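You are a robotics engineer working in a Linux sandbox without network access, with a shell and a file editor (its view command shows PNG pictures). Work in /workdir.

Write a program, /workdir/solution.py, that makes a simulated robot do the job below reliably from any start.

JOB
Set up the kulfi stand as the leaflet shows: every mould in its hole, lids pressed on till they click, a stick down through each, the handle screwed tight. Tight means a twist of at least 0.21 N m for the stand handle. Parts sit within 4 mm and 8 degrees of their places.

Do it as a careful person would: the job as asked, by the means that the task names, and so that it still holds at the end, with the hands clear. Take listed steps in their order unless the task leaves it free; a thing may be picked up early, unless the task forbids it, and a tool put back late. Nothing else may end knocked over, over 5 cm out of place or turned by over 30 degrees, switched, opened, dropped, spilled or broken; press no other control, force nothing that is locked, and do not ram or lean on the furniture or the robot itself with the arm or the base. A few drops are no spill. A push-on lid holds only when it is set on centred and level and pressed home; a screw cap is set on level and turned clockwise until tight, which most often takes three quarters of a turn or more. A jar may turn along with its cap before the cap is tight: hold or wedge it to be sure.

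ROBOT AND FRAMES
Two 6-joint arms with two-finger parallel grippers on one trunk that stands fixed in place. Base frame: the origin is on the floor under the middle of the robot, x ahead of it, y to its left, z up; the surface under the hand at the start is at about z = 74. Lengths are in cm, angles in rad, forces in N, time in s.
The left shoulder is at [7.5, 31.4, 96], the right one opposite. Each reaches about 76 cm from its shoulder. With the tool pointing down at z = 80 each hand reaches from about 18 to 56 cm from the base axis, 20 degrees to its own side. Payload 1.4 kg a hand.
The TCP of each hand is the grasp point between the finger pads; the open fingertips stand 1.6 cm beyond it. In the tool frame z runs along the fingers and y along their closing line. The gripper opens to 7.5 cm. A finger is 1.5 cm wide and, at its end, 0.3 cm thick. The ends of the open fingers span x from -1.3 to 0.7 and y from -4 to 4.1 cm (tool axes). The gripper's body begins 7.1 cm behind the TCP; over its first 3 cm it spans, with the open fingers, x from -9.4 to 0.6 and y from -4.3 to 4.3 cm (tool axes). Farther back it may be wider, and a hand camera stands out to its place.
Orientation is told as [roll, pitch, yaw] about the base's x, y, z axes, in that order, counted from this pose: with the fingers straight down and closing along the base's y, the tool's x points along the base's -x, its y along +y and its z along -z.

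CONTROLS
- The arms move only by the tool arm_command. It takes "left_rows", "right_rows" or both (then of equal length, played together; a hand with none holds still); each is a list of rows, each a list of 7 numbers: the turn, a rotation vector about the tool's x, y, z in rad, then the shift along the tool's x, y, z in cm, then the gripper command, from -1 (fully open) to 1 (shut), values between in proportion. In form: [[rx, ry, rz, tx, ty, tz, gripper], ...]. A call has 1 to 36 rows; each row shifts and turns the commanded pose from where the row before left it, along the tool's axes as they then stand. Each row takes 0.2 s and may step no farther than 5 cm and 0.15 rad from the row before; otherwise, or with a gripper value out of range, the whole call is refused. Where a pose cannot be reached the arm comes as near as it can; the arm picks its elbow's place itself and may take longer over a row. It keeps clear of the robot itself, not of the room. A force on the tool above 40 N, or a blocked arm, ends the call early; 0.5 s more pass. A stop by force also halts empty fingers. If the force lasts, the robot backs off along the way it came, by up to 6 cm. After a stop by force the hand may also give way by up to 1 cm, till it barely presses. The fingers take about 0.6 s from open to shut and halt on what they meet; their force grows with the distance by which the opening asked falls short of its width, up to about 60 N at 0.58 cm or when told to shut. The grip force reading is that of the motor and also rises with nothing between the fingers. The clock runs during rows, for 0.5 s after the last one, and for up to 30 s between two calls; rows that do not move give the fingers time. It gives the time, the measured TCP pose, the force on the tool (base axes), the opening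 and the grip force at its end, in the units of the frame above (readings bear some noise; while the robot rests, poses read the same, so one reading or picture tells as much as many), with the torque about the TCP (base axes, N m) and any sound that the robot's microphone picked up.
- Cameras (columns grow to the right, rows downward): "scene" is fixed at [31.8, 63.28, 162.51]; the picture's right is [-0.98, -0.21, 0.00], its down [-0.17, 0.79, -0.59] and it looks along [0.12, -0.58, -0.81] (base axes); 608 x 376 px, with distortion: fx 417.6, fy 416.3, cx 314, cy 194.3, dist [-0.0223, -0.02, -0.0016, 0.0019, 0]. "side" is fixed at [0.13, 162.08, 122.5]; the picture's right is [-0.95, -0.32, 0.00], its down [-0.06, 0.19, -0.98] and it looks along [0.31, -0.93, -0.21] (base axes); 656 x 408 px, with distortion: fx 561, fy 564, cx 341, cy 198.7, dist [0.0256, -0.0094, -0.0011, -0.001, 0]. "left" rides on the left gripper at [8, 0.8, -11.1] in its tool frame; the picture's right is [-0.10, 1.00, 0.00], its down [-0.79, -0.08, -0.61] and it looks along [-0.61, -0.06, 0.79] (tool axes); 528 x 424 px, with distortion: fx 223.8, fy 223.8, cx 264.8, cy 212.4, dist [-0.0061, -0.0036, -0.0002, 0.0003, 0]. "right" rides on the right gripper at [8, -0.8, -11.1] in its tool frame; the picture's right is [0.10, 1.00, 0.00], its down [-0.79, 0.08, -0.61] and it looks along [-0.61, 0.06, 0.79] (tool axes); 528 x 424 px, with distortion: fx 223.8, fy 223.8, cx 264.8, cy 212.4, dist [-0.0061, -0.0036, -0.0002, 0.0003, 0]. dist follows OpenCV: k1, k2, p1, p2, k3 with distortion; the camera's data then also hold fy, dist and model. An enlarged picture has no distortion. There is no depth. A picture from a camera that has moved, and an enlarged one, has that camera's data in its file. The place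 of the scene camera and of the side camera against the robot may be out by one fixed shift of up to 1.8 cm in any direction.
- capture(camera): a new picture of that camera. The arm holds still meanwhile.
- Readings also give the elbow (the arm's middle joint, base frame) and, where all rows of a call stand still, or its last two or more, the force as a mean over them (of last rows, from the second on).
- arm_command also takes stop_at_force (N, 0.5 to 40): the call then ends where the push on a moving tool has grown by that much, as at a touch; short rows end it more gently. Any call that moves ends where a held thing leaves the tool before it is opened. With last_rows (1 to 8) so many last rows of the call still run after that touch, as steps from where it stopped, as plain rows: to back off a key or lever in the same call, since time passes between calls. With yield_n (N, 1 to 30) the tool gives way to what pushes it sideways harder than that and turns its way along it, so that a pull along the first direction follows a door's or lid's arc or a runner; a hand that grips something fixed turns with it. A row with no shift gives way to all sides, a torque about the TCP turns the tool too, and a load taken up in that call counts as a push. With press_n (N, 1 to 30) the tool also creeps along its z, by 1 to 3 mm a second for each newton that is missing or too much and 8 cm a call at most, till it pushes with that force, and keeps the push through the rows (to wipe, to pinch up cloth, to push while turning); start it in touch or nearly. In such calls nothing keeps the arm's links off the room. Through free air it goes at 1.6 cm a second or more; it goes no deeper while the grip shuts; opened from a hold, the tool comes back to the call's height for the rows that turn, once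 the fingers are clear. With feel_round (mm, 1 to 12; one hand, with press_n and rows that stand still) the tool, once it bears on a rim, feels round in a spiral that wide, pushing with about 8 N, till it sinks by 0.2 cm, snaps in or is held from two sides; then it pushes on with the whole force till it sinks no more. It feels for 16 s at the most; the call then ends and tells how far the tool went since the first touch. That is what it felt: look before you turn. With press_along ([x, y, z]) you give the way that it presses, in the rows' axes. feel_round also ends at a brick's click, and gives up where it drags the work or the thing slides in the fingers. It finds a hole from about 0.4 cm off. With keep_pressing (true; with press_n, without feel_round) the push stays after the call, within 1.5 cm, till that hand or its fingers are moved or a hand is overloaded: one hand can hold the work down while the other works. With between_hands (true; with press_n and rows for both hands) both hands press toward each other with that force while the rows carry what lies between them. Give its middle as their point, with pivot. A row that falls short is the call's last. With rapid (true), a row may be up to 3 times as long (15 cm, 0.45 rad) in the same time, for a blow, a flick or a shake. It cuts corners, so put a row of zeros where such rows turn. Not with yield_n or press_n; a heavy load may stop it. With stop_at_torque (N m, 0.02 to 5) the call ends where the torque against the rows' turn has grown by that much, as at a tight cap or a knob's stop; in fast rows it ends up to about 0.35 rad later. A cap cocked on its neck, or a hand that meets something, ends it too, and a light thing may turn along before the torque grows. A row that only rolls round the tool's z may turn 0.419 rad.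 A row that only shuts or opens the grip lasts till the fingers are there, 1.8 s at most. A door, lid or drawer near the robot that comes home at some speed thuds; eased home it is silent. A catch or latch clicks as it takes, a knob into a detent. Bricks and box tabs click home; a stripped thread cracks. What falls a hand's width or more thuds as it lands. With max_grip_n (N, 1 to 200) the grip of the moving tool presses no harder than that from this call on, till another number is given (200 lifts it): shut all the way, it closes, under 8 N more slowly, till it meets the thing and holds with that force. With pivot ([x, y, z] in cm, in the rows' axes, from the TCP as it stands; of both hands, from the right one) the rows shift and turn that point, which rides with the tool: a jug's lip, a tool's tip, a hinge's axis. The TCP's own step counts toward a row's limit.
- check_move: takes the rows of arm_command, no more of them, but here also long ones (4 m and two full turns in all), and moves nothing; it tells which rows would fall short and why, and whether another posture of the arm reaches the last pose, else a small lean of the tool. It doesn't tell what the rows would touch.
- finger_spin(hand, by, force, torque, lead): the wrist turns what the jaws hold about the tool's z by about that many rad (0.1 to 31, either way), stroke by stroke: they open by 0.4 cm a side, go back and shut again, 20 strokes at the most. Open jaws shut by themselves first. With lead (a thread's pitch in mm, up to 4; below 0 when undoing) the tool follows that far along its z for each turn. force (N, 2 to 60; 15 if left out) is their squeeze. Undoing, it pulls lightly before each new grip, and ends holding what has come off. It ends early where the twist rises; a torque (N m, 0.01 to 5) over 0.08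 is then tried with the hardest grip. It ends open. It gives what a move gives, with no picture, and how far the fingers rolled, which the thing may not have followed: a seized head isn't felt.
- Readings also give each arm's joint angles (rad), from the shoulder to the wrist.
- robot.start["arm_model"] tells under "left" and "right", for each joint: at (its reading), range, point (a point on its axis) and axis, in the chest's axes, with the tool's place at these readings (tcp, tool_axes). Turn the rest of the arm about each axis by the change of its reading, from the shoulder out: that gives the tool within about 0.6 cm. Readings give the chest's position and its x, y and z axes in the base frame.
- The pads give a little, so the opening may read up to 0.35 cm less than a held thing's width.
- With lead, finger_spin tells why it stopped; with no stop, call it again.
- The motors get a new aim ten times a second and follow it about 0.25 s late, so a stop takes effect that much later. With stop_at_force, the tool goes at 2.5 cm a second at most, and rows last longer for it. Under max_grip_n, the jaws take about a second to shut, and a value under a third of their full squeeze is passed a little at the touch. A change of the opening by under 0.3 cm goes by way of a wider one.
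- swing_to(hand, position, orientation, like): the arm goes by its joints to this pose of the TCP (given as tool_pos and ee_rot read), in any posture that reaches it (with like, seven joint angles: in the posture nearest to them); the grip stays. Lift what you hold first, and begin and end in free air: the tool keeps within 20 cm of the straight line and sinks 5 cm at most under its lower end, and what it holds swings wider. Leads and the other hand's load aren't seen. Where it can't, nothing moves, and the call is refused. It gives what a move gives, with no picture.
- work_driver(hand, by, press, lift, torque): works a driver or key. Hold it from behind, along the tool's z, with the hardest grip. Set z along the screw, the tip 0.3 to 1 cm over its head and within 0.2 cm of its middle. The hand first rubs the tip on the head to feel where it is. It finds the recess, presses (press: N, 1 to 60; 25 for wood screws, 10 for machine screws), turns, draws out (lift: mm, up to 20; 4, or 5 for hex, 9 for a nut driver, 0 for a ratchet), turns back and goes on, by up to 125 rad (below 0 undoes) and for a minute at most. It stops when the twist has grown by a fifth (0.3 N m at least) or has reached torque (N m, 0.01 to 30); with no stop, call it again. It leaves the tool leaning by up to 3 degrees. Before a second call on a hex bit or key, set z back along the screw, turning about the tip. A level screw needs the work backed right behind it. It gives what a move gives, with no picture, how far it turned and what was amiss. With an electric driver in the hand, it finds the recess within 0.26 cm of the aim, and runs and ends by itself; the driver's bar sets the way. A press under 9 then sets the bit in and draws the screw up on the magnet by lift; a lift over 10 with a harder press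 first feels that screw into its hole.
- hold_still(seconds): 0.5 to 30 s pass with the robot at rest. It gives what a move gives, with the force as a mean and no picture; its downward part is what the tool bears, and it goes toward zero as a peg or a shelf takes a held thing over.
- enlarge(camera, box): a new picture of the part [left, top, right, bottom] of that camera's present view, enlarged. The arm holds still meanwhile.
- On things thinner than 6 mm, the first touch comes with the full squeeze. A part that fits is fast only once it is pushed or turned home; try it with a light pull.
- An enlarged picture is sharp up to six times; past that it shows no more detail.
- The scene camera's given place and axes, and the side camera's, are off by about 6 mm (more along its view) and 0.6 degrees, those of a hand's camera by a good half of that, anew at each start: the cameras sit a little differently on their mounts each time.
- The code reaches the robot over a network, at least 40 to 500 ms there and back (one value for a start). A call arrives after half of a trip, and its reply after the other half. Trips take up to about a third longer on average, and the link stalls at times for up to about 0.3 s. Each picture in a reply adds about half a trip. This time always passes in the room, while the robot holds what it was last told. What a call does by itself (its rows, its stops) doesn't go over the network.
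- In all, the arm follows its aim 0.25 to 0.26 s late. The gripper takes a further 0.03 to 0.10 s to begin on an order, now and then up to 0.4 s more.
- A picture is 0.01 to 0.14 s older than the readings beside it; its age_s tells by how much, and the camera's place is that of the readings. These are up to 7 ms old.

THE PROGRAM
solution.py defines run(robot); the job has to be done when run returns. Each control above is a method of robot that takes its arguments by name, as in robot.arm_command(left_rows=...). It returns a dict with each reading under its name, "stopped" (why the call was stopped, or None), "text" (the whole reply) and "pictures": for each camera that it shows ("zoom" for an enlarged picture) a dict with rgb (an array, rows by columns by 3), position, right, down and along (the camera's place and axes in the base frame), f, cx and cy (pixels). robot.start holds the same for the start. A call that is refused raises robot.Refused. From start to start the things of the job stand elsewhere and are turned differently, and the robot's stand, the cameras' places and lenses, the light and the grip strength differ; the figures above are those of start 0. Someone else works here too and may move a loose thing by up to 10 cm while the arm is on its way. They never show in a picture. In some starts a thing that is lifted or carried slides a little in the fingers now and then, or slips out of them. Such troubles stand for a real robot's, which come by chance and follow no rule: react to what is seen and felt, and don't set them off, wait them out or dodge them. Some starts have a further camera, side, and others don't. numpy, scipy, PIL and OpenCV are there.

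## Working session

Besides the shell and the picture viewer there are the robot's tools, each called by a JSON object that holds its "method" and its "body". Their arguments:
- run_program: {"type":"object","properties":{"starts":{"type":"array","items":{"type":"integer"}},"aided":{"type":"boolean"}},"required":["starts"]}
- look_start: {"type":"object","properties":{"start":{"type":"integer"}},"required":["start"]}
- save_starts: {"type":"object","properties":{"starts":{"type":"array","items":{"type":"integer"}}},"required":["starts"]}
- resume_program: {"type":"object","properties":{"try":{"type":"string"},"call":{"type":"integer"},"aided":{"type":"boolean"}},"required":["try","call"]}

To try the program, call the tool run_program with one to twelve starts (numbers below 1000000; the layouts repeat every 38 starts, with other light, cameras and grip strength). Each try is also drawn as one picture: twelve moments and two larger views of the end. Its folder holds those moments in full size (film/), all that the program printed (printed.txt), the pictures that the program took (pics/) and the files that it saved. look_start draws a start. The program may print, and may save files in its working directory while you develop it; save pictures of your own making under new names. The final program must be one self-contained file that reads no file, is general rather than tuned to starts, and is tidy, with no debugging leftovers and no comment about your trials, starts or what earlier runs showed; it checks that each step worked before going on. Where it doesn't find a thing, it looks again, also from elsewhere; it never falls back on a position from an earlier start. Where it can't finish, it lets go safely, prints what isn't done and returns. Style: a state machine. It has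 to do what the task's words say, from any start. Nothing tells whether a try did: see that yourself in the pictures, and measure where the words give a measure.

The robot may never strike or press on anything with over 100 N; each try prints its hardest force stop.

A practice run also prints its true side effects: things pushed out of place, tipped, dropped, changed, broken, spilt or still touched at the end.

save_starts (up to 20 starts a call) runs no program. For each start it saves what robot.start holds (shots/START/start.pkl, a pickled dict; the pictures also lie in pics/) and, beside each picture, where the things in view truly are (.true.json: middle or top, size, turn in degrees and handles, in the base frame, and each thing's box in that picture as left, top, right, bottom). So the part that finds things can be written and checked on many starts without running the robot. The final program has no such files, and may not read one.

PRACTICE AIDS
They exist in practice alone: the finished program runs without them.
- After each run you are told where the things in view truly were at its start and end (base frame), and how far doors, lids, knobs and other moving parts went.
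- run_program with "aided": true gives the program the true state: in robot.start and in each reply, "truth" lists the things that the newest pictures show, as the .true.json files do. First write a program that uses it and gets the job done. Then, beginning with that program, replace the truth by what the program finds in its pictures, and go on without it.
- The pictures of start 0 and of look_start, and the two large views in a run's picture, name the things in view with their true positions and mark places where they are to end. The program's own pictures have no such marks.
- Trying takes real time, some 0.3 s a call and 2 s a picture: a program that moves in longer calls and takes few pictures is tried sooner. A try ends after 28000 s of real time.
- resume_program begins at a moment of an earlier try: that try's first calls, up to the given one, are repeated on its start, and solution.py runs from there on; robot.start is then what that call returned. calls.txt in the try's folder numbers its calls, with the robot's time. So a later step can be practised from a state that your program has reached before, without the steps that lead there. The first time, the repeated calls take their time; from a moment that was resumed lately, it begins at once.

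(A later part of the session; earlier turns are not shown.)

```bash
cd /workdir; wc -l src/*.py; cat src/a_basics.py src/b_shapes.py
```

```text
  111 src/a_basics.py
  227 src/b_shapes.py
  136 src/c_view.py
  232 src/d_hand.py
  226 src/e_world.py
  167 src/f_eyes.py
  201 src/g_moves.py
  467 src/h_job.py
 1767 total
"""Sets up the kulfi stand: plate, moulds, lids, sticks, handle.

The outlines of the parts are fitted to the hand cameras' pictures. The same fit
finds how far each arm truly is from its readings. A state machine goes through
the leaflet's steps and checks each before the next. Lengths in cm, angles in rad.
"""
from collections import namedtuple

import cv2
import numpy as np
from scipy.spatial import ConvexHull
from scipy.spatial.distance import cdist
from scipy.spatial.transform import Rotation

UP = np.array([0.0, 0.0, 1.0])
TOOL_DOWN = np.diag([-1.0, 1.0, -1.0])
TABLE = 74.0


class Trouble(Exception):
    """A step did not work out."""


class StandMoved(Trouble):
    """The stand does not show where it was."""


class Slip(Trouble):
    """A load has left the fingers."""


# ---------------------------------------------------------------- geometry

def unit(v):
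    return v / np.maximum(np.linalg.norm(v, axis=-1, keepdims=True), 1e-9)


def length(v):
    return float(np.linalg.norm(v))


def flat(v):
    return np.asarray(v, float) * [1, 1, 0]


def at_height(point, z):
    return np.array([point[0], point[1], z])


def heading(angle):
    return np.stack([np.cos(angle), np.sin(angle), 0 * angle], -1)


def bearing(v):
    return float(np.arctan2(v[1], v[0]))


def turn_by(vector):
    return cv2.Rodrigues(np.asarray(vector, float))[0]


def turn_of(matrix):
    return Rotation.from_matrix(matrix).as_rotvec()


def turn_onto(a, b):
    """The shortest turn that takes direction a to direction b."""
    axis = np.cross(a, b)
    return turn_by(unit(axis) * np.arctan2(length(axis), np.dot(a, b)))


def grid(*axes):
    return np.stack(np.meshgrid(*axes, indexing="ij"), -1).reshape(-1, len(axes))


class Pose:
    def __init__(self, p=(0, 0, 0), R=None):
        self.p = np.array(p, float)
        self.R = np.eye(3) if R is None else np.array(R, float)

    def __matmul__(self, other):
        return Pose(self.p + self.R @ other.p, self.R @ other.R)

    def inverse(self):
        return Pose(-self.R.T @ self.p, self.R.T)

    def carry(self, points):
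        return np.asarray(points, float) @ self.R.T + self.p

    def local(self, points):
        return (np.asarray(points, float) - self.p) @ self.R

    def moved(self, shift, turn=(0, 0, 0)):
        return Pose(self.p + shift, turn_by(turn) @ self.R)

    def turned(self, turn, pivot):
        R = turn_by(turn)
        return Pose(pivot + R @ (self.p - pivot), R @ self.R)

    def gap_to(self, other):
        return np.r_[other.p - self.p, turn_of(other.R @ self.R.T)]

    @property
    def axis(self):
        return self.R[:, 2]

    @property
    def tilt(self):
        return float(np.arccos(np.clip(self.R[2, 2], -1, 1)))


# ---------------------------------------------------------------- the parts' shapes

# How an edge looks, in the channels grey, green and warm: inside minus outside.
BRIGHT, DARK, GREEN, WARM, ANY = np.array(
    [[1, 0, 0], [-1, 0, 0], [0, 1, 0], [0, 0, 1], [0, 0, 0]], np.float32)

TRAY_HEIGHT = 1.2
RIM_RADIUS, COLLAR_TOP, STUD_TOP, DISH_FLOOR = 8.6, 5.3, 8.2, 0.3
PLATE_TOP, HUB_RADIUS, HUB_TOP, HOLE_CIRCLE, HOLE_RADIUS = 0.16, 1.2, 1.6, 6.0, 1.98
MOULD_FOOT, MOULD_RADIUS, MOULD_FLOOR, MOULD_TOP = 1.35, 2.2, 0.2, 8.8
LID_RADIUS, LID_SEAT, LID_DECK, TUBE_RADIUS, LID_TOP = 2.5, 1.0, 1.2, 0.7, 2.0
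STICK_RADIUS, STICK_TOP = 0.275, 13.0
THREAD_START, KNOB_RADIUS, KNOB_FOOT, HANDLE_TOP = 0.57, 1.5, 7.8, 9.6
TRAY_SIZES = {"wide tray": 15.5, "narrow tray": 13.06}
RACK, RACK_AT = (1.52, 12.1, 2.95), (9.55, 0, TRAY_HEIGHT)
HOLES = HOLE_CIRCLE * heading(np.arange(6) * np.pi / 3)
OPEN = 7.5


def spread(span, step, least=3):
    count = int(np.clip(span / step, least, 160))
    return (np.arange(count) + 0.5) / count


class Edge:
    """trace(eye, step) gives points on the edge, its direction and its outward side."""

    def __init__(self, look, weight):
        self.look, self.weight = look, weight


class Ring(Edge):
    def __init__(self, z, radius, look, weight=1.0, half=None, centre=(0, 0, 0)):
        super().__init__(look, weight)
        self.centre, self.radius, self.half = at_height(centre, z), radius, half

    def trace(self, eye, step):
        out = heading(2 * np.pi * spread(2 * np.pi * self.radius, step, 12))
        points = self.centre + self.radius * out
        facing = np.sum(out * (eye - points), 1) * (eye[2] - self.centre[2])
        keep = {None: facing == facing, "far": facing < 0, "near": facing > 0}[self.half]
        return points[keep], np.cross(UP, out[keep]), out[keep]


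class Flanks(Edge):
    def __init__(self, z0, z1, r0, r1, look, weight=1.0):
        super().__init__(look, weight)
        self.z0, self.z1, self.r0, self.slope = z0, z1, r0, (r1 - r0) / (z1 - z0)

    def trace(self, eye, step):
        cosine = (self.r0 + self.slope * (eye[2] - self.z0)) / max(length(eye[:2]), 1e-6)
        if abs(cosine) > 0.95:
            return (np.zeros((0, 3)),) * 3
        span = self.z1 - self.z0
        rise = span * spread(span * length(eye[:2]) / length(eye), step, 2)
        out = heading(bearing(eye) + np.repeat([-1, 1], len(rise)) * np.arccos(cosine))
        rise = np.tile(rise, 2)[:, None]
        return out * (self.r0 + self.slope * rise) + UP * (self.z0 + rise), unit(out * self.slope + UP), out


class Line(Edge):
    def __init__(self, a, b, out, look, weight=1.0, half=None):
        super().__init__(look, weight)
        self.a, self.b, self.out, self.half = np.array(a, float), np.array(b, float), np.array(out, float), half

    def trace(self, eye, step):
        if self.half and (self.out @ (eye - self.a) > 0) != (self.half == "near"):
            return (np.zeros((0, 3)),) * 3
        points = self.a + spread(length(self.b - self.a), step)[:, None] * (self.b - self.a)
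        return points, np.tile(unit(self.b - self.a), (len(points), 1)), np.tile(self.out, (len(points), 1))


def box_edges(hx, hy, height, look, weight, near_weight, centre=(0, 0, 0)):
    edges = []
    for out, reach, width in (((1, 0, 0), hx, hy), ((-1, 0, 0), hx, hy), ((0, 1, 0), hy, hx), ((0, -1, 0), hy, hx)):
        middle, along = np.multiply(out, reach) + centre, np.cross(UP, out) * (width - 0.4)
        edges.append(Line(middle - along + UP * height, middle + along + UP * height, out, look, weight, "far"))
        edges.append(Line(middle - along, middle + along, out, look, near_weight, "near"))
    return edges


def drum(z0, z1, r0, r1=None):
    rim = heading(np.arange(16) * np.pi / 8)
    return np.r_[rim * r0 + UP * z0, rim * (r1 or r0) + UP * z1]


def block(xs, ys, zs):
    return grid(xs, ys, zs).astype(float)


class Shape:
    """Edges to look for, and convex solids that hide what lies behind them."""

    def __init__(self, edges=(), solids=()):
        self.edges, self.solids = list(edges), list(solids)
        self.faces = [np.unique(ConvexHull(s).equations.round(5), axis=0) for s in self.solids]
        corners = np.concatenate(self.solids) if self.solids else np.zeros((1, 3))
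        self.middle, self.top = (corners.min(0) + corners.max(0)) / 2, corners[:, 2].max()
        self.reach = float(np.linalg.norm(corners - self.middle, axis=1).max())


def finger_shape(side):
    """One finger, from the middle of its tip's inner edge, in tool axes."""
    tip = [(0.55, 0, 0), (-0.5, 0, 0), (0.6, 0.25, 0), (-0.5, 0.25, 0)]
    knee = [(0.9, 0, -3.0), (-3.2, 0.1, -3.0), (0.9, 0.68, -3.0), (-3.2, 0.68, -3.0)]
    root = [(1.15, 0.3, -8.2), (-9.4, 0.3, -8.2), (1.15, 2.7, -8.2), (-9.4, 2.7, -8.2)]
    return Shape(solids=[np.array(a + b) * [1, side, 1] for a, b in ((tip, knee), (knee, root))])


def open_jaws_shape():
    outer = [(0.79, 0.154, -0.113), (0.883, 0.63, -3.076), (1.041, 1.888, -6.387)]
    inner = [(0.492, 0.008, 0.0), (-0.492, 0.006, 0.0), (-1.747, 0.002, -1.44), (-4.028, 0.15, -4.031)]
    edges = []
    for side in (-1, 1):
        for corners, out in ((outer, side), (inner, -side)):
            corners = (np.array(corners) + [0, OPEN / 2, 0]) * [1, side, 1]
            edges += [Line(a, b, (0, out, 0), DARK) for a, b in zip(corners, corners[1:])]
        edges.append(Line((0.58, side * (OPEN / 2 + 0.02), 0), (0.58, side * (OPEN / 2 + 0.1), 0), UP, DARK, 4.0))
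    return Shape(edges)


def mould_radius(z):
    return MOULD_FOOT + (MOULD_RADIUS - MOULD_FOOT) * z / MOULD_TOP


def tray_edges(kind):
    return box_edges(TRAY_SIZES[kind], TRAY_SIZES[kind], 1.0, DARK, 0.6, 0.2)


SHAPES = {
    "stand": Shape(
        [Ring(0.9, 8.5, ANY, 0.15, "far"), Ring(0.9, 8.5, ANY, 0.15, "near"),
         Flanks(0.7, 4.6, 0.7, 0.7, ANY), Ring(COLLAR_TOP, 1.5, ANY, 0.5),
         Flanks(COLLAR_TOP + 0.2, STUD_TOP - 0.2, 0.4, 0.4, ANY), Ring(STUD_TOP, 0.36, ANY, 0.5, "far")],
        [drum(0, 4.8, 0.7), drum(4.8, COLLAR_TOP, 1.5), drum(COLLAR_TOP, STUD_TOP, 0.4)]),
    "plate": Shape(
        [Ring(PLATE_TOP, RIM_RADIUS, ANY, 1.0, "far"), Ring(PLATE_TOP / 2, RIM_RADIUS, ANY, 0.5, "near"),
         Ring(HUB_TOP, 0.44, DARK), Flanks(0.3, HUB_TOP - 0.1, HUB_RADIUS, HUB_RADIUS, ANY, 0.5)]
        + [Ring(PLATE_TOP, HOLE_RADIUS, ANY, 1.0, "near", hole) for hole in HOLES]
        + [Ring(PLATE_TOP / 2, HOLE_RADIUS, ANY, 0.5, "far", hole) for hole in HOLES],
        [drum(0, PLATE_TOP, RIM_RADIUS), drum(PLATE_TOP, HUB_TOP, HUB_RADIUS)]),
    "mould": Shape(
        [Ring(MOULD_TOP, MOULD_RADIUS - 0.02, ANY),
         Flanks(0.3, 8.5, mould_radius(0.3), mould_radius(8.5), ANY), Ring(0.05, MOULD_FOOT, ANY, 0.3, "near")],
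        [drum(0, MOULD_TOP, MOULD_FOOT, MOULD_RADIUS)]),
    "lid": Shape(
        [Ring(LID_DECK - 0.03, LID_RADIUS, GREEN, 1.0, "far"), Ring(0, LID_RADIUS, GREEN, 1.0, "near"),
         Flanks(0.1, LID_DECK - 0.1, LID_RADIUS, LID_RADIUS, GREEN), Ring(LID_TOP, 0.45, DARK, 0.5)],
        [drum(0, LID_DECK, LID_RADIUS), drum(LID_DECK, LID_TOP, TUBE_RADIUS)]),
    "stick": Shape(
        [Flanks(0.15, STICK_TOP - 0.15, STICK_RADIUS, STICK_RADIUS, WARM),
         Ring(STICK_TOP, STICK_RADIUS - 0.03, WARM, 1.0, "far"), Ring(0, STICK_RADIUS - 0.03, WARM, 1.0, "near")],
        [drum(0, STICK_TOP, STICK_RADIUS)]),
    "handle": Shape(
        [Flanks(0.1, 1.6, 1.0, 1.0, ANY), Ring(0, 1.0, ANY, 0.5, "near"), Flanks(2.6, KNOB_FOOT, 0.48, 0.48, ANY),
         Flanks(KNOB_FOOT + 0.3, HANDLE_TOP - 0.3, 1.45, 1.45, DARK, 0.7),
         Ring(HANDLE_TOP, 1.4, DARK, 0.7, "far"), Ring(KNOB_FOOT, 1.4, DARK, 0.5, "near")],
        [drum(0, 1.9, 1.0), drum(1.9, KNOB_FOOT, 0.48), drum(KNOB_FOOT, HANDLE_TOP, KNOB_RADIUS)]),
    "wide tray": Shape(tray_edges("wide tray")),
    "narrow tray": Shape(
        tray_edges("narrow tray")[2:] + box_edges(*RACK, WARM, 0.5, 0.2, RACK_AT),
        [block((-RACK[0], RACK[0]), np.linspace(-RACK[1], RACK[1], 9), (0, RACK[2])) + RACK_AT]),
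    "finger-": finger_shape(-1),
    "finger+": finger_shape(1),
    "palm": Shape(solids=[block((-9.4, 1.2), (-4.6, 4.6), (-22, -7.9))]),
    "open jaws": open_jaws_shape(),
}


Traits = namedtuple("Traits", "count radius spins")
TRAITS = {
    "wide tray": Traits(1, 0.0, np.radians([-12, -6, 0, 6, 12])),
    "narrow tray": Traits(1, 0.0, np.radians([-12, -6, 0, 6, 12])),
    "stand": Traits(1, RIM_RADIUS, [0.0]),
    "plate": Traits(1, RIM_RADIUS, np.radians(np.arange(0, 60, 10))),
    "mould": Traits(6, MOULD_RADIUS, [0.0]),
    "lid": Traits(6, LID_RADIUS, [0.0]),
    "stick": Traits(6, STICK_RADIUS, [0.0]),
    "handle": Traits(1, KNOB_RADIUS, [0.0]),
}


SLOPES = {"mould": 0.096, "stick": 0.0, "handle": 0.055}  # of the long parts' axes, when they lie on their sides
FOOT_RADII = {"mould": MOULD_FOOT, "stick": STICK_RADIUS, "handle": 1.0}


def lying(kind, slope=None):
    """A long part's pose against the spot under its middle, when it lies on its side or leans at this slope."""
    R = turn_by([0, np.pi / 2 - (slope or SLOPES[kind]), 0])
    return Pose((UP * FOOT_RADII[kind] - [SHAPES[kind].top / 2, 0, 0]) * R[0, 2], R)


class Body:
    """A thing whose pose is known; the origin is the middle of its foot."""

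    def __init__(self, kind, pose):
        self.kind, self.shape, self.pose = kind, SHAPES[kind], pose
        self.holder = None
        self.in_hand = None
        self.mouth = None
        self.slot = None
        self.support = 0.0
        self.shown = 0

    @property
    def p(self):
        return self.pose.p

    @property
    def fallen(self):
        return self.pose.tilt > 0.17

    def point(self, z):
        return self.pose.carry(UP * z)

    def box(self, margin=0.0):
        """Points that enclose it."""
        reach = TRAITS[self.kind].radius + margin
        return self.pose.carry(drum(-margin, self.shape.top + margin, reach))

    def upright_at(self, place):
        return Pose(place, turn_onto(self.pose.axis, UP) @ self.pose.R)

    def nudge(self, change):
        self.pose = self.pose.moved(change[:3], change[3:])
```

```bash
cd /workdir; cat src/c_view.py src/d_hand.py
```

```text
# ---------------------------------------------------------------- pictures

Marks = namedtuple("Marks", "points uv normal look weight owner")


class View:
    """A picture with its camera."""

    def __init__(self, picture, eye):
        self.eye = eye
        self.rgb = np.ascontiguousarray(picture["rgb"])
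        self.size = np.array(self.rgb.shape[1::-1])
        axes = np.array([picture["right"], picture["down"], picture["along"]]).T
        self.pose = Pose(picture["position"], Rotation.from_matrix(axes).as_matrix())
        self.f = np.array([picture["f"], picture.get("fy", picture["f"])])
        self.c = np.array([picture["cx"], picture["cy"]])
        self.dist = np.array(picture.get("dist", np.zeros(5)), float)
        r, g, b = cv2.GaussianBlur(self.rgb.astype(np.float32), (0, 0), 0.6).transpose(2, 0, 1)
        self.channels = np.dstack([0.3 * r + 0.59 * g + 0.11 * b, 1.5 * g - 0.75 * (r + b), r - b])
        self.heeded, self.slopes = np.ones(self.rgb.shape, np.float32), {}

    def mute(self, marks):
        """Leaves the edges at these marks out of all later ratings."""
        for u, v in marks.uv.round().astype(int).tolist():
            cv2.circle(self.heeded, (u, v), 2, (0, 0, 0), -1)
        self.slopes = {}

    def pixels(self, points):
        X = self.pose.local(points)
        z = np.maximum(X[..., 2], 0.5)
        x, y = X[..., 0] / z, X[..., 1] / z
        k1, k2, p1, p2, k3 = self.dist
        r2 = np.minimum(x * x + y * y, 3.0)
        g = 1 + r2 * (k1 + r2 * (k2 + r2 * k3))
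        return np.stack([x * g + 2 * p1 * x * y + p2 * (r2 + 2 * x * x),
                         y * g + 2 * p2 * x * y + p1 * (r2 + 2 * y * y)], -1) * self.f + self.c

    def inside(self, uv):
        return np.all((uv > 3) & (uv < self.size - 4), -1)

    def per_cm(self, points):
        return self.f[0] / np.maximum(self.pose.local(points)[..., 2], 5.0)

    @staticmethod
    def sample(image, uv):
        spots = uv.reshape(-1, 2).astype(np.float32)
        padded = np.r_[spots, np.zeros((256 - len(spots) % 256, 2), np.float32)].reshape(-1, 256, 2)
        values = cv2.remap(image, padded, None, cv2.INTER_LINEAR, borderMode=cv2.BORDER_REPLICATE)
        return values.reshape(-1, 3)[:len(spots)].reshape(*uv.shape[:-1], 3)

    def hidden(self, points, owner, blockers):
        """Which points lie behind a solid of one of the blockers."""
        hidden = np.zeros(len(points), bool)
        sight = unit(points - self.pose.p)
        for body in blockers:
            middle = body.pose.carry(body.shape.middle) - self.pose.p
            near = np.flatnonzero(middle @ middle - (sight @ middle) ** 2 < (body.shape.reach + 0.3) ** 2)
            if not len(near):
                continue
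            start = body.pose.local(points[near])
            way = body.pose.local(self.pose.p) - start
            own = np.array([owner[i] is body for i in near])
            margin = np.where(own, -0.04, 0.08)[:, None]
            skip = np.where(own, 0.0, 0.2 / np.linalg.norm(way, axis=1))
            for faces in body.shape.faces:
                closing = way @ faces[:, :3].T + 1e-9
                t = (margin - start @ faces[:, :3].T - faces[:, 3]) / closing
                enter = np.maximum(np.where(closing < 0, t, -np.inf).max(1), skip)
                hidden[near] |= enter < np.minimum(np.where(closing > 0, t, np.inf).min(1), 1.0)
        return hidden

    def marks(self, bodies, blockers, spacing=4.0, crop=True):
        """Points on the bodies' edges that this picture should show."""
        rows = []
        for body in bodies:
            eye = body.pose.local(self.pose.p)
            step = spacing / self.per_cm(body.pose.carry(body.shape.middle))
            for edge in body.shape.edges:
                points, along, out = edge.trace(eye, step)
                count = len(points)
                rows.append((body.pose.carry(points), along @ body.pose.R.T, out @ body.pose.R.T,
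                             np.tile(edge.look, (count, 1)), np.full(count, edge.weight), np.full(count, body)))
        points, along, out, look, weight, owner = (np.concatenate(column) for column in zip(*rows))
        uv = self.pixels(points)
        keep = np.flatnonzero((self.inside(uv) | (not crop)) & (self.pose.local(points)[:, 2] > 3))
        keep = keep[~self.hidden(points[keep], owner[keep], blockers)]
        points, uv = points[keep], uv[keep]
        normal = unit(self.pixels(points + 0.01 * along[keep]) - uv)[:, ::-1] * [-1, 1]
        normal *= np.where(np.sum(normal * (self.pixels(points + 0.01 * out[keep]) - uv), 1) < 0, -1, 1)[:, None]
        return Marks(points, uv, normal, look[keep], weight[keep], owner[keep])

    @staticmethod
    def contrast(slope, look):
        """The part of a slope in three channels that counts for an edge of this look."""
        either = np.sqrt(slope ** 2 @ np.float32([1.0, 0.3, 0.3]))
        return np.where(look.any(-1), np.sum(slope * look, -1), either)

    def offsets(self, marks, reach):
        """How far the nearest fitting edge lies from each mark, in pixels, and how clear it is."""
        span = np.ceil(reach.max()) + 1.5
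        steps = np.arange(-span, span + 0.1, 0.5)
        spots = marks.uv[:, None] + steps[:, None] * marks.normal[:, None]
        along = 1.3 * marks.normal[:, None, ::-1] * [-1, 1]
        profile = sum(self.sample(self.channels, spots + k * along) for k in (-1, 0, 1)) / 3
        slope = self.contrast((profile[:, :-4] - profile[:, 4:]) / 2, marks.look[:, None])
        before, here, after, steps = slope[:, :-2], slope[:, 1:-1], slope[:, 2:], steps[3:-3]
        peak = (here >= before) & (here > after) & (here > 1) & (np.abs(steps) <= reach[:, None])
        merit = np.where(peak, np.sqrt(np.abs(here)) * np.exp(-(steps / reach[:, None]) ** 2), 0)
        best = np.arange(len(merit)), merit.argmax(1)
        a, b, c = before[best], here[best], after[best]
        offset = steps[best[1]] + 0.25 * (a - c) / np.minimum(a - 2 * b + c, -1e-3)
        found = merit[best] > 0
        return np.where(found, offset, 0), np.where(found, np.clip((b - 1) / 4, 0, 1), 0)

    def agreement(self, marks, uv, blur):
        """From -1 to 1: how well the picture at uv has the marks' edges."""
        if blur not in self.slopes:
            sharp = [cv2.Sobel(self.channels, cv2.CV_32F, *d) * self.heeded for d in ((1, 0), (0, 1))]
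            self.slopes[blur] = [cv2.GaussianBlur(slope, (0, 0), blur) * (-blur / 8) for slope in sharp]
        du, dv = (self.sample(slope, uv) for slope in self.slopes[blur])
        nu, nv = marks.normal[:, :1].astype(np.float32), marks.normal[:, 1:].astype(np.float32)
        across = self.contrast(du * nu + dv * nv, marks.look)
        along = self.contrast(dv * nu - du * nv, marks.look) ** 2
        keyed = marks.look.any(-1)
        return (across * np.abs(across) - np.where(keyed, 0, along)) / (across ** 2 + along + np.where(keyed, 20, 4))

    def rate(self, bodies, shifts, blockers, blur):
        """How well the picture would bear these bodies out after each of the shifts."""
        marks = self.marks(bodies, bodies, spacing=3 * blur, crop=False)
        if len(marks.uv) < 4:
            return np.zeros(len(shifts))
        rates = np.stack([self.pixels(marks.points + e) - self.pixels(marks.points - e) for e in np.eye(3) / 2])
        uv = marks.uv + np.tensordot(shifts, rates, 1)
        weight = marks.weight * self.inside(uv) * ~self.hidden(marks.points, marks.owner, blockers)
        weight = weight * self.sample(self.heeded, uv)[..., 0]
        return np.sum(weight * self.agreement(marks, uv, blur), 1) / np.maximum(weight.sum(1), 0.6 * marks.weight.sum())
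# ---------------------------------------------------------------- arms

class Hand:
    """One arm. Its frame lies between the fingertips, with the tool's axes.

    errors: joint zeros (6), sag (3), foot shift (3) and lean (2), camera shift (3) and
    turn (3), and a remainder (6) that holds only near the present pose.
    """
    JOINTS = [0, 1, 3, 4, 5, 6]
    STIFFNESS = np.array([80.0, 78.0, 85.0, 13.0, 10.0, 10.0])
    DOUBT = np.r_[0.008, 0.012, 0.008, 0.05, 0.025, 0.04, [0.012] * 3, 1.2, 0.7, 0.5, [0.012] * 2,
                  [0.35] * 3, [0.006] * 3, [0.06] * 3, [0.0025] * 3]

    def __init__(self, robot, side):
        self.robot, self.side, self.partner = robot, side, None
        start = robot.start
        model = start["arm_model"][side]
        chest = Pose(start["chest position"], np.array(start["chest axes"]).T)
        self.q0 = np.array(model["at"])[self.JOINTS]
        self.limits = np.array(model["range"])[self.JOINTS]
        self.hinges = chest.carry(np.array(model["point"])[self.JOINTS])
        self.axes = unit(np.array(model["axis"])[self.JOINTS] @ chest.R.T)
        self.tool0 = chest @ Pose(model["tcp"], Rotation.from_matrix(np.array(model["tool_axes"]).T).as_matrix())
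        self.foot = self.hinges[0]
        self.errors, self.slot = np.zeros(len(self.DOUBT)), None
        self.q, self.load, self.opening, self.travelled = self.q0, None, OPEN, 0.0
        self.note(start)
        self.command, self.lead, self.held_width, self.sounds = self.reading, np.zeros(6), 0.0, []
        self.lens = View(start["pictures"][side], self)
        self.mount = self.reading.inverse() @ self.lens.pose
        self.tips = self.mount.inverse() @ Pose(UP * 1.6)

    # -- kinematics

    def forward(self, q):
        """The tool's pose as the motors would read it, and its change with each joint."""
        link, axes, hinges = Pose(), [], []
        for axis, hinge, angle in zip(self.axes, self.hinges, q - self.q0):
            axes.append(link.R @ axis)
            hinges.append(link.carry(hinge))
            link = link @ Pose().turned(axis * angle, hinge)
        tool = link @ self.tool0
        return tool, np.r_[np.cross(axes, tool.p - np.array(hinges)).T, np.array(axes).T]

    def camera(self, q=None):
        """The camera's true pose, and its change with each of the errors."""
        q, e = self.q if q is None else q, self.errors
        levers = self.forward(q)[1][2, 1:4] / 30
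        tool, joints = self.forward(q + e[:6] + np.r_[0, e[6:9] * levers, 0, 0])
        tool = tool.turned(np.r_[e[12:14], 0], self.foot).moved(e[9:12])
        camera = (tool @ Pose(e[14:17], turn_by(e[17:20])) @ self.mount).moved(e[20:23], e[23:26])

        def turns(axes, pivot):
            return np.r_[np.cross(axes.T, camera.p - pivot).T, axes]

        joints = turns(joints[3:], tool.p) + np.r_[joints[:3], np.zeros((3, 6))]
        return camera, np.c_[joints, joints[:, 1:4] * levers, np.eye(6)[:, :3], turns(np.eye(3)[:, :2], self.foot),
                             np.r_[tool.R, np.zeros((3, 3))], turns(tool.R, tool.p), np.eye(6)]

    def frame(self, q=None):
        return self.camera(q)[0] @ self.tips

    def solve(self, goal, pose_at, q=None):
        """Joint angles at which pose_at gives the goal, and what is left over."""
        q = (self.q if q is None else q).copy()
        scale = np.r_[1, 1, 1, 20, 20, 20]
        for _ in range(40):
            gap = pose_at(q).gap_to(goal) * scale
            if length(gap) < 0.004:
                break
            J = self.forward(q)[1] * scale[:, None]
            step = np.linalg.solve(J.T @ J + 0.1 * np.eye(6), J.T @ gap)
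            q += step * min(1.0, 0.3 / np.abs(step).max())
        return q, length(gap)

    def joints_for(self, frame, spare=0.0):
        """Joint angles that put the fingertips at this frame; None if the arm has not so much room to spare."""
        seed = np.array([(bearing(frame.p - self.foot)) * self.axes[0, 2], 0.6, 1.2, 1.0, np.pi / 2, 0.0])
        q, left_over = self.solve(frame, self.frame, seed)
        low, high = self.limits.T.copy()
        low[1:3] = -0.6, 0.4 + spare
        return q if left_over < 0.05 and np.all((q > low + spare) & (q < high - spare)) else None

    def reaches(self, *frames):
        return all(self.joints_for(frame, 0.1) is not None for frame in frames)

    def within_reach(self, frame):
        """The frame, leaning out by as much more as the arm needs to get there."""
        side = np.cross(unit(flat(frame.p - self.foot)), UP)
        leaning = (frame.moved(0.0, side * angle) for angle in np.radians([0, 2, 5, 9, 14, 20, -5, -10]))
        return next(filter(self.reaches, leaning), frame)

    def stance(self, point, pitch, turn=0.0):
        """Fingertips at a point, leaning out by pitch, turned from the arm's own heading by turn."""
        azimuth = bearing(np.asarray(point) - self.foot) + turn
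        return Pose(point, turn_by(UP * azimuth) @ turn_by([0, -pitch, 0]) @ TOOL_DOWN)

    def bodies(self):
        frame = self.frame()
        return [Body("palm", frame)] + [
            Body(name, frame @ Pose([0, side * self.width / 2, 0])) for name, side in (("finger-", -1), ("finger+", 1))]

    # -- readings

    def note(self, reply):
        turn = Rotation.from_euler("xyz", reply[self.side + "_ee_rot"]).as_matrix()
        self.q = np.array(reply[self.side + "_joint angles"])[self.JOINTS]
        self.read(Pose(reply[self.side + "_tool_pos"], turn @ TOOL_DOWN))
        self.width = reply[self.side + "_gripper_width"]
        self.force = np.array(reply[self.side + "_contact_force"])
        self.torque = np.array(reply[self.side + "_ft_torque"])
        self.reply = reply

    def read(self, tool):
        self.reading = tool
        self.q = self.solve(tool, lambda q: self.forward(q)[0])[0]
        if self.load:
            self.load.pose = self.frame() @ self.load.in_hand

    def picture(self, points=None, most=6.0):
        """A picture; with points, enlarged to the part that shows them."""
        if points is None:
            picture = self.robot.capture(camera=self.side)["pictures"][self.side]
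        else:
            self.lens.pose = self.camera()[0]
            uv, size = self.lens.pixels(np.asarray(points)), self.lens.size
            half = size / 2 * np.clip((np.ptp(uv, axis=0) / size).max(), 1 / most, 1.0)
            middle = np.clip((uv.min(0) + uv.max(0)) / 2, half, size - half)
            box = [int(v) for v in np.r_[np.ceil(middle - half), np.floor(middle + half)]]
            picture = self.robot.enlarge(camera=self.side, box=box)["pictures"]["zoom"]
        view = View(picture, self)
        drift = self.mount.gap_to(self.reading.inverse() @ view.pose) / 2
        self.mount = self.mount.moved(drift[:3], drift[3:])
        self.read(view.pose @ self.mount.inverse())
        return view

    # -- motion

    def rows_to(self, tools, step, turn, pause):
        """Rows along straight lines through these poses, each with the pose that it ends at."""
        here = self.command
        for tool, stride in zip(tools, np.broadcast_to(step, len(tools))):
            gap = here.gap_to(tool)
            count = int(max(np.ceil(length(gap[:3]) / stride), np.ceil(length(gap[3:]) / turn), 1))
            self.travelled += length(gap[:3]) + 20 * length(gap[3:])
            for _ in range(count):
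                row = np.r_[gap[3:] @ here.R, gap[:3] @ here.R] / count
                here = here.moved(gap[:3] / count, gap[3:] / count)
                yield row, here
            yield from [(np.zeros(6), here)] * pause

    def play(self, tools, step=3.0, turn=0.12, pause=0, rest=0, **options):
        """Commands the tool through these poses, as the motors read them."""
        grip = float(np.clip(1 - 2 * self.opening / OPEN, -1, 1))
        plan = list(self.rows_to(tools, step, turn, pause))
        plan += [(np.zeros(6), plan[-1][1] if plan else self.command)] * rest
        for first in range(0, len(plan), 36):
            rows, poses = zip(*plan[first:first + 36])
            reply = self.robot.arm_command(**{self.side + "_rows": [[*map(float, row), grip] for row in rows]}, **options)
            cut_short = reply["stopped"] or "out of reach" in reply["text"]
            self.take_in(reply, None if cut_short or "press_n" in options else poses[-1])
            if cut_short:
                break
        return reply

    def take_in(self, reply, command=None):
        self.note(reply)
        self.partner.note(reply)
        self.command = command or self.reading
        self.sounds += [line for line in reply["text"].splitlines() if line.startswith("heard")]
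        if self.load and self.width < 0.9 * self.held_width - 0.2:
            log('   SLIP', self.load.kind, self.load.p, self.width, self.held_width)
            raise Slip(f"the {self.load.kind} slipped out of the {self.side} hand")

    def joints(self, frame):
        q = self.joints_for(frame)
        if q is None:
            raise Trouble(f"the {self.side} hand cannot reach {frame.p.round(1)}")
        return q

    def tool_at(self, q):
        return self.forward(q + self.lead)[0]

    def go(self, *frames, **options):
        return self.play([self.tool_at(self.joints(frame)) for frame in frames], **options)

    def settle(self, frame, via=()):
        """Leads the soft joints until the hand is at the frame; gives how far off it still is."""
        q = self.joints(frame)
        way = [self.joints(corner) for corner in via]
        for _ in range(7):
            self.play([self.tool_at(corner) for corner in (*way, q)], step=1.0)
            way, miss = [], frame.p - self.frame().p
            log('     settle', miss, self.lead * 1000)
            if length(miss[:2]) < 0.12 and abs(miss[2]) < 0.15 or length(miss) > 1.0:
                break
            self.lead = np.clip(self.lead + 0.65 * (q - self.q), -0.04, 0.04)
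        return length(miss)

    def lower(self, frame, height, within):
        """Brings the load's foot down to this height over where the frame has it, and in line with that.

        The joints' friction changes side at every reversal, so the hand is only steered while it sinks.
        """
        foot, rises = self.load.in_hand.p, 0
        for _ in range(20):
            miss = self.load.p - frame.carry(foot)
            log('     lower', miss, self.lead * 1000)
            aims = self.solve(self.command, lambda q: self.forward(q)[0])[0]
            self.lead = np.clip(aims - 0.65 * self.q - 0.35 * self.joints(frame.moved(UP * miss[2])), -0.05, 0.05)
            if miss[2] > height + 0.1:
                self.go(frame.moved(UP * min(miss[2] - 0.28, 0.8 + 0.2 * miss[2])), step=0.7)
            elif length(miss[:2]) > within and rises < 2:
                self.go(frame.moved(UP * (height + 1.5)), frame.moved(UP * (height + 0.6)), step=0.7, pause=1)
                rises += 1
            else:
                return
        raise Trouble(f"the {self.load.kind} does not come down")

    def roll(self, angle, pace, **options):
        """Turns the wrist alone; clockwise from above while the fingers point down."""
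        halves = [self.command @ Pose(R=turn_by(UP * angle * share)) for share in (0.5, 1.0)]
        return self.play(halves, turn=pace, **options)

    def press(self, q, newtons):
        """Aims past the joint angles q by just what the soft joints need to push straight down."""
        levers = self.forward(q)[1][2] / 100
        self.play([self.forward(q - newtons * levers / self.STIFFNESS)[0]], step=0.6, turn=0.04, rest=1)

    def grip(self, opening, force=None):
        self.opening = opening
        self.play([], rest=2, **({"max_grip_n": force} if force else {}))
```

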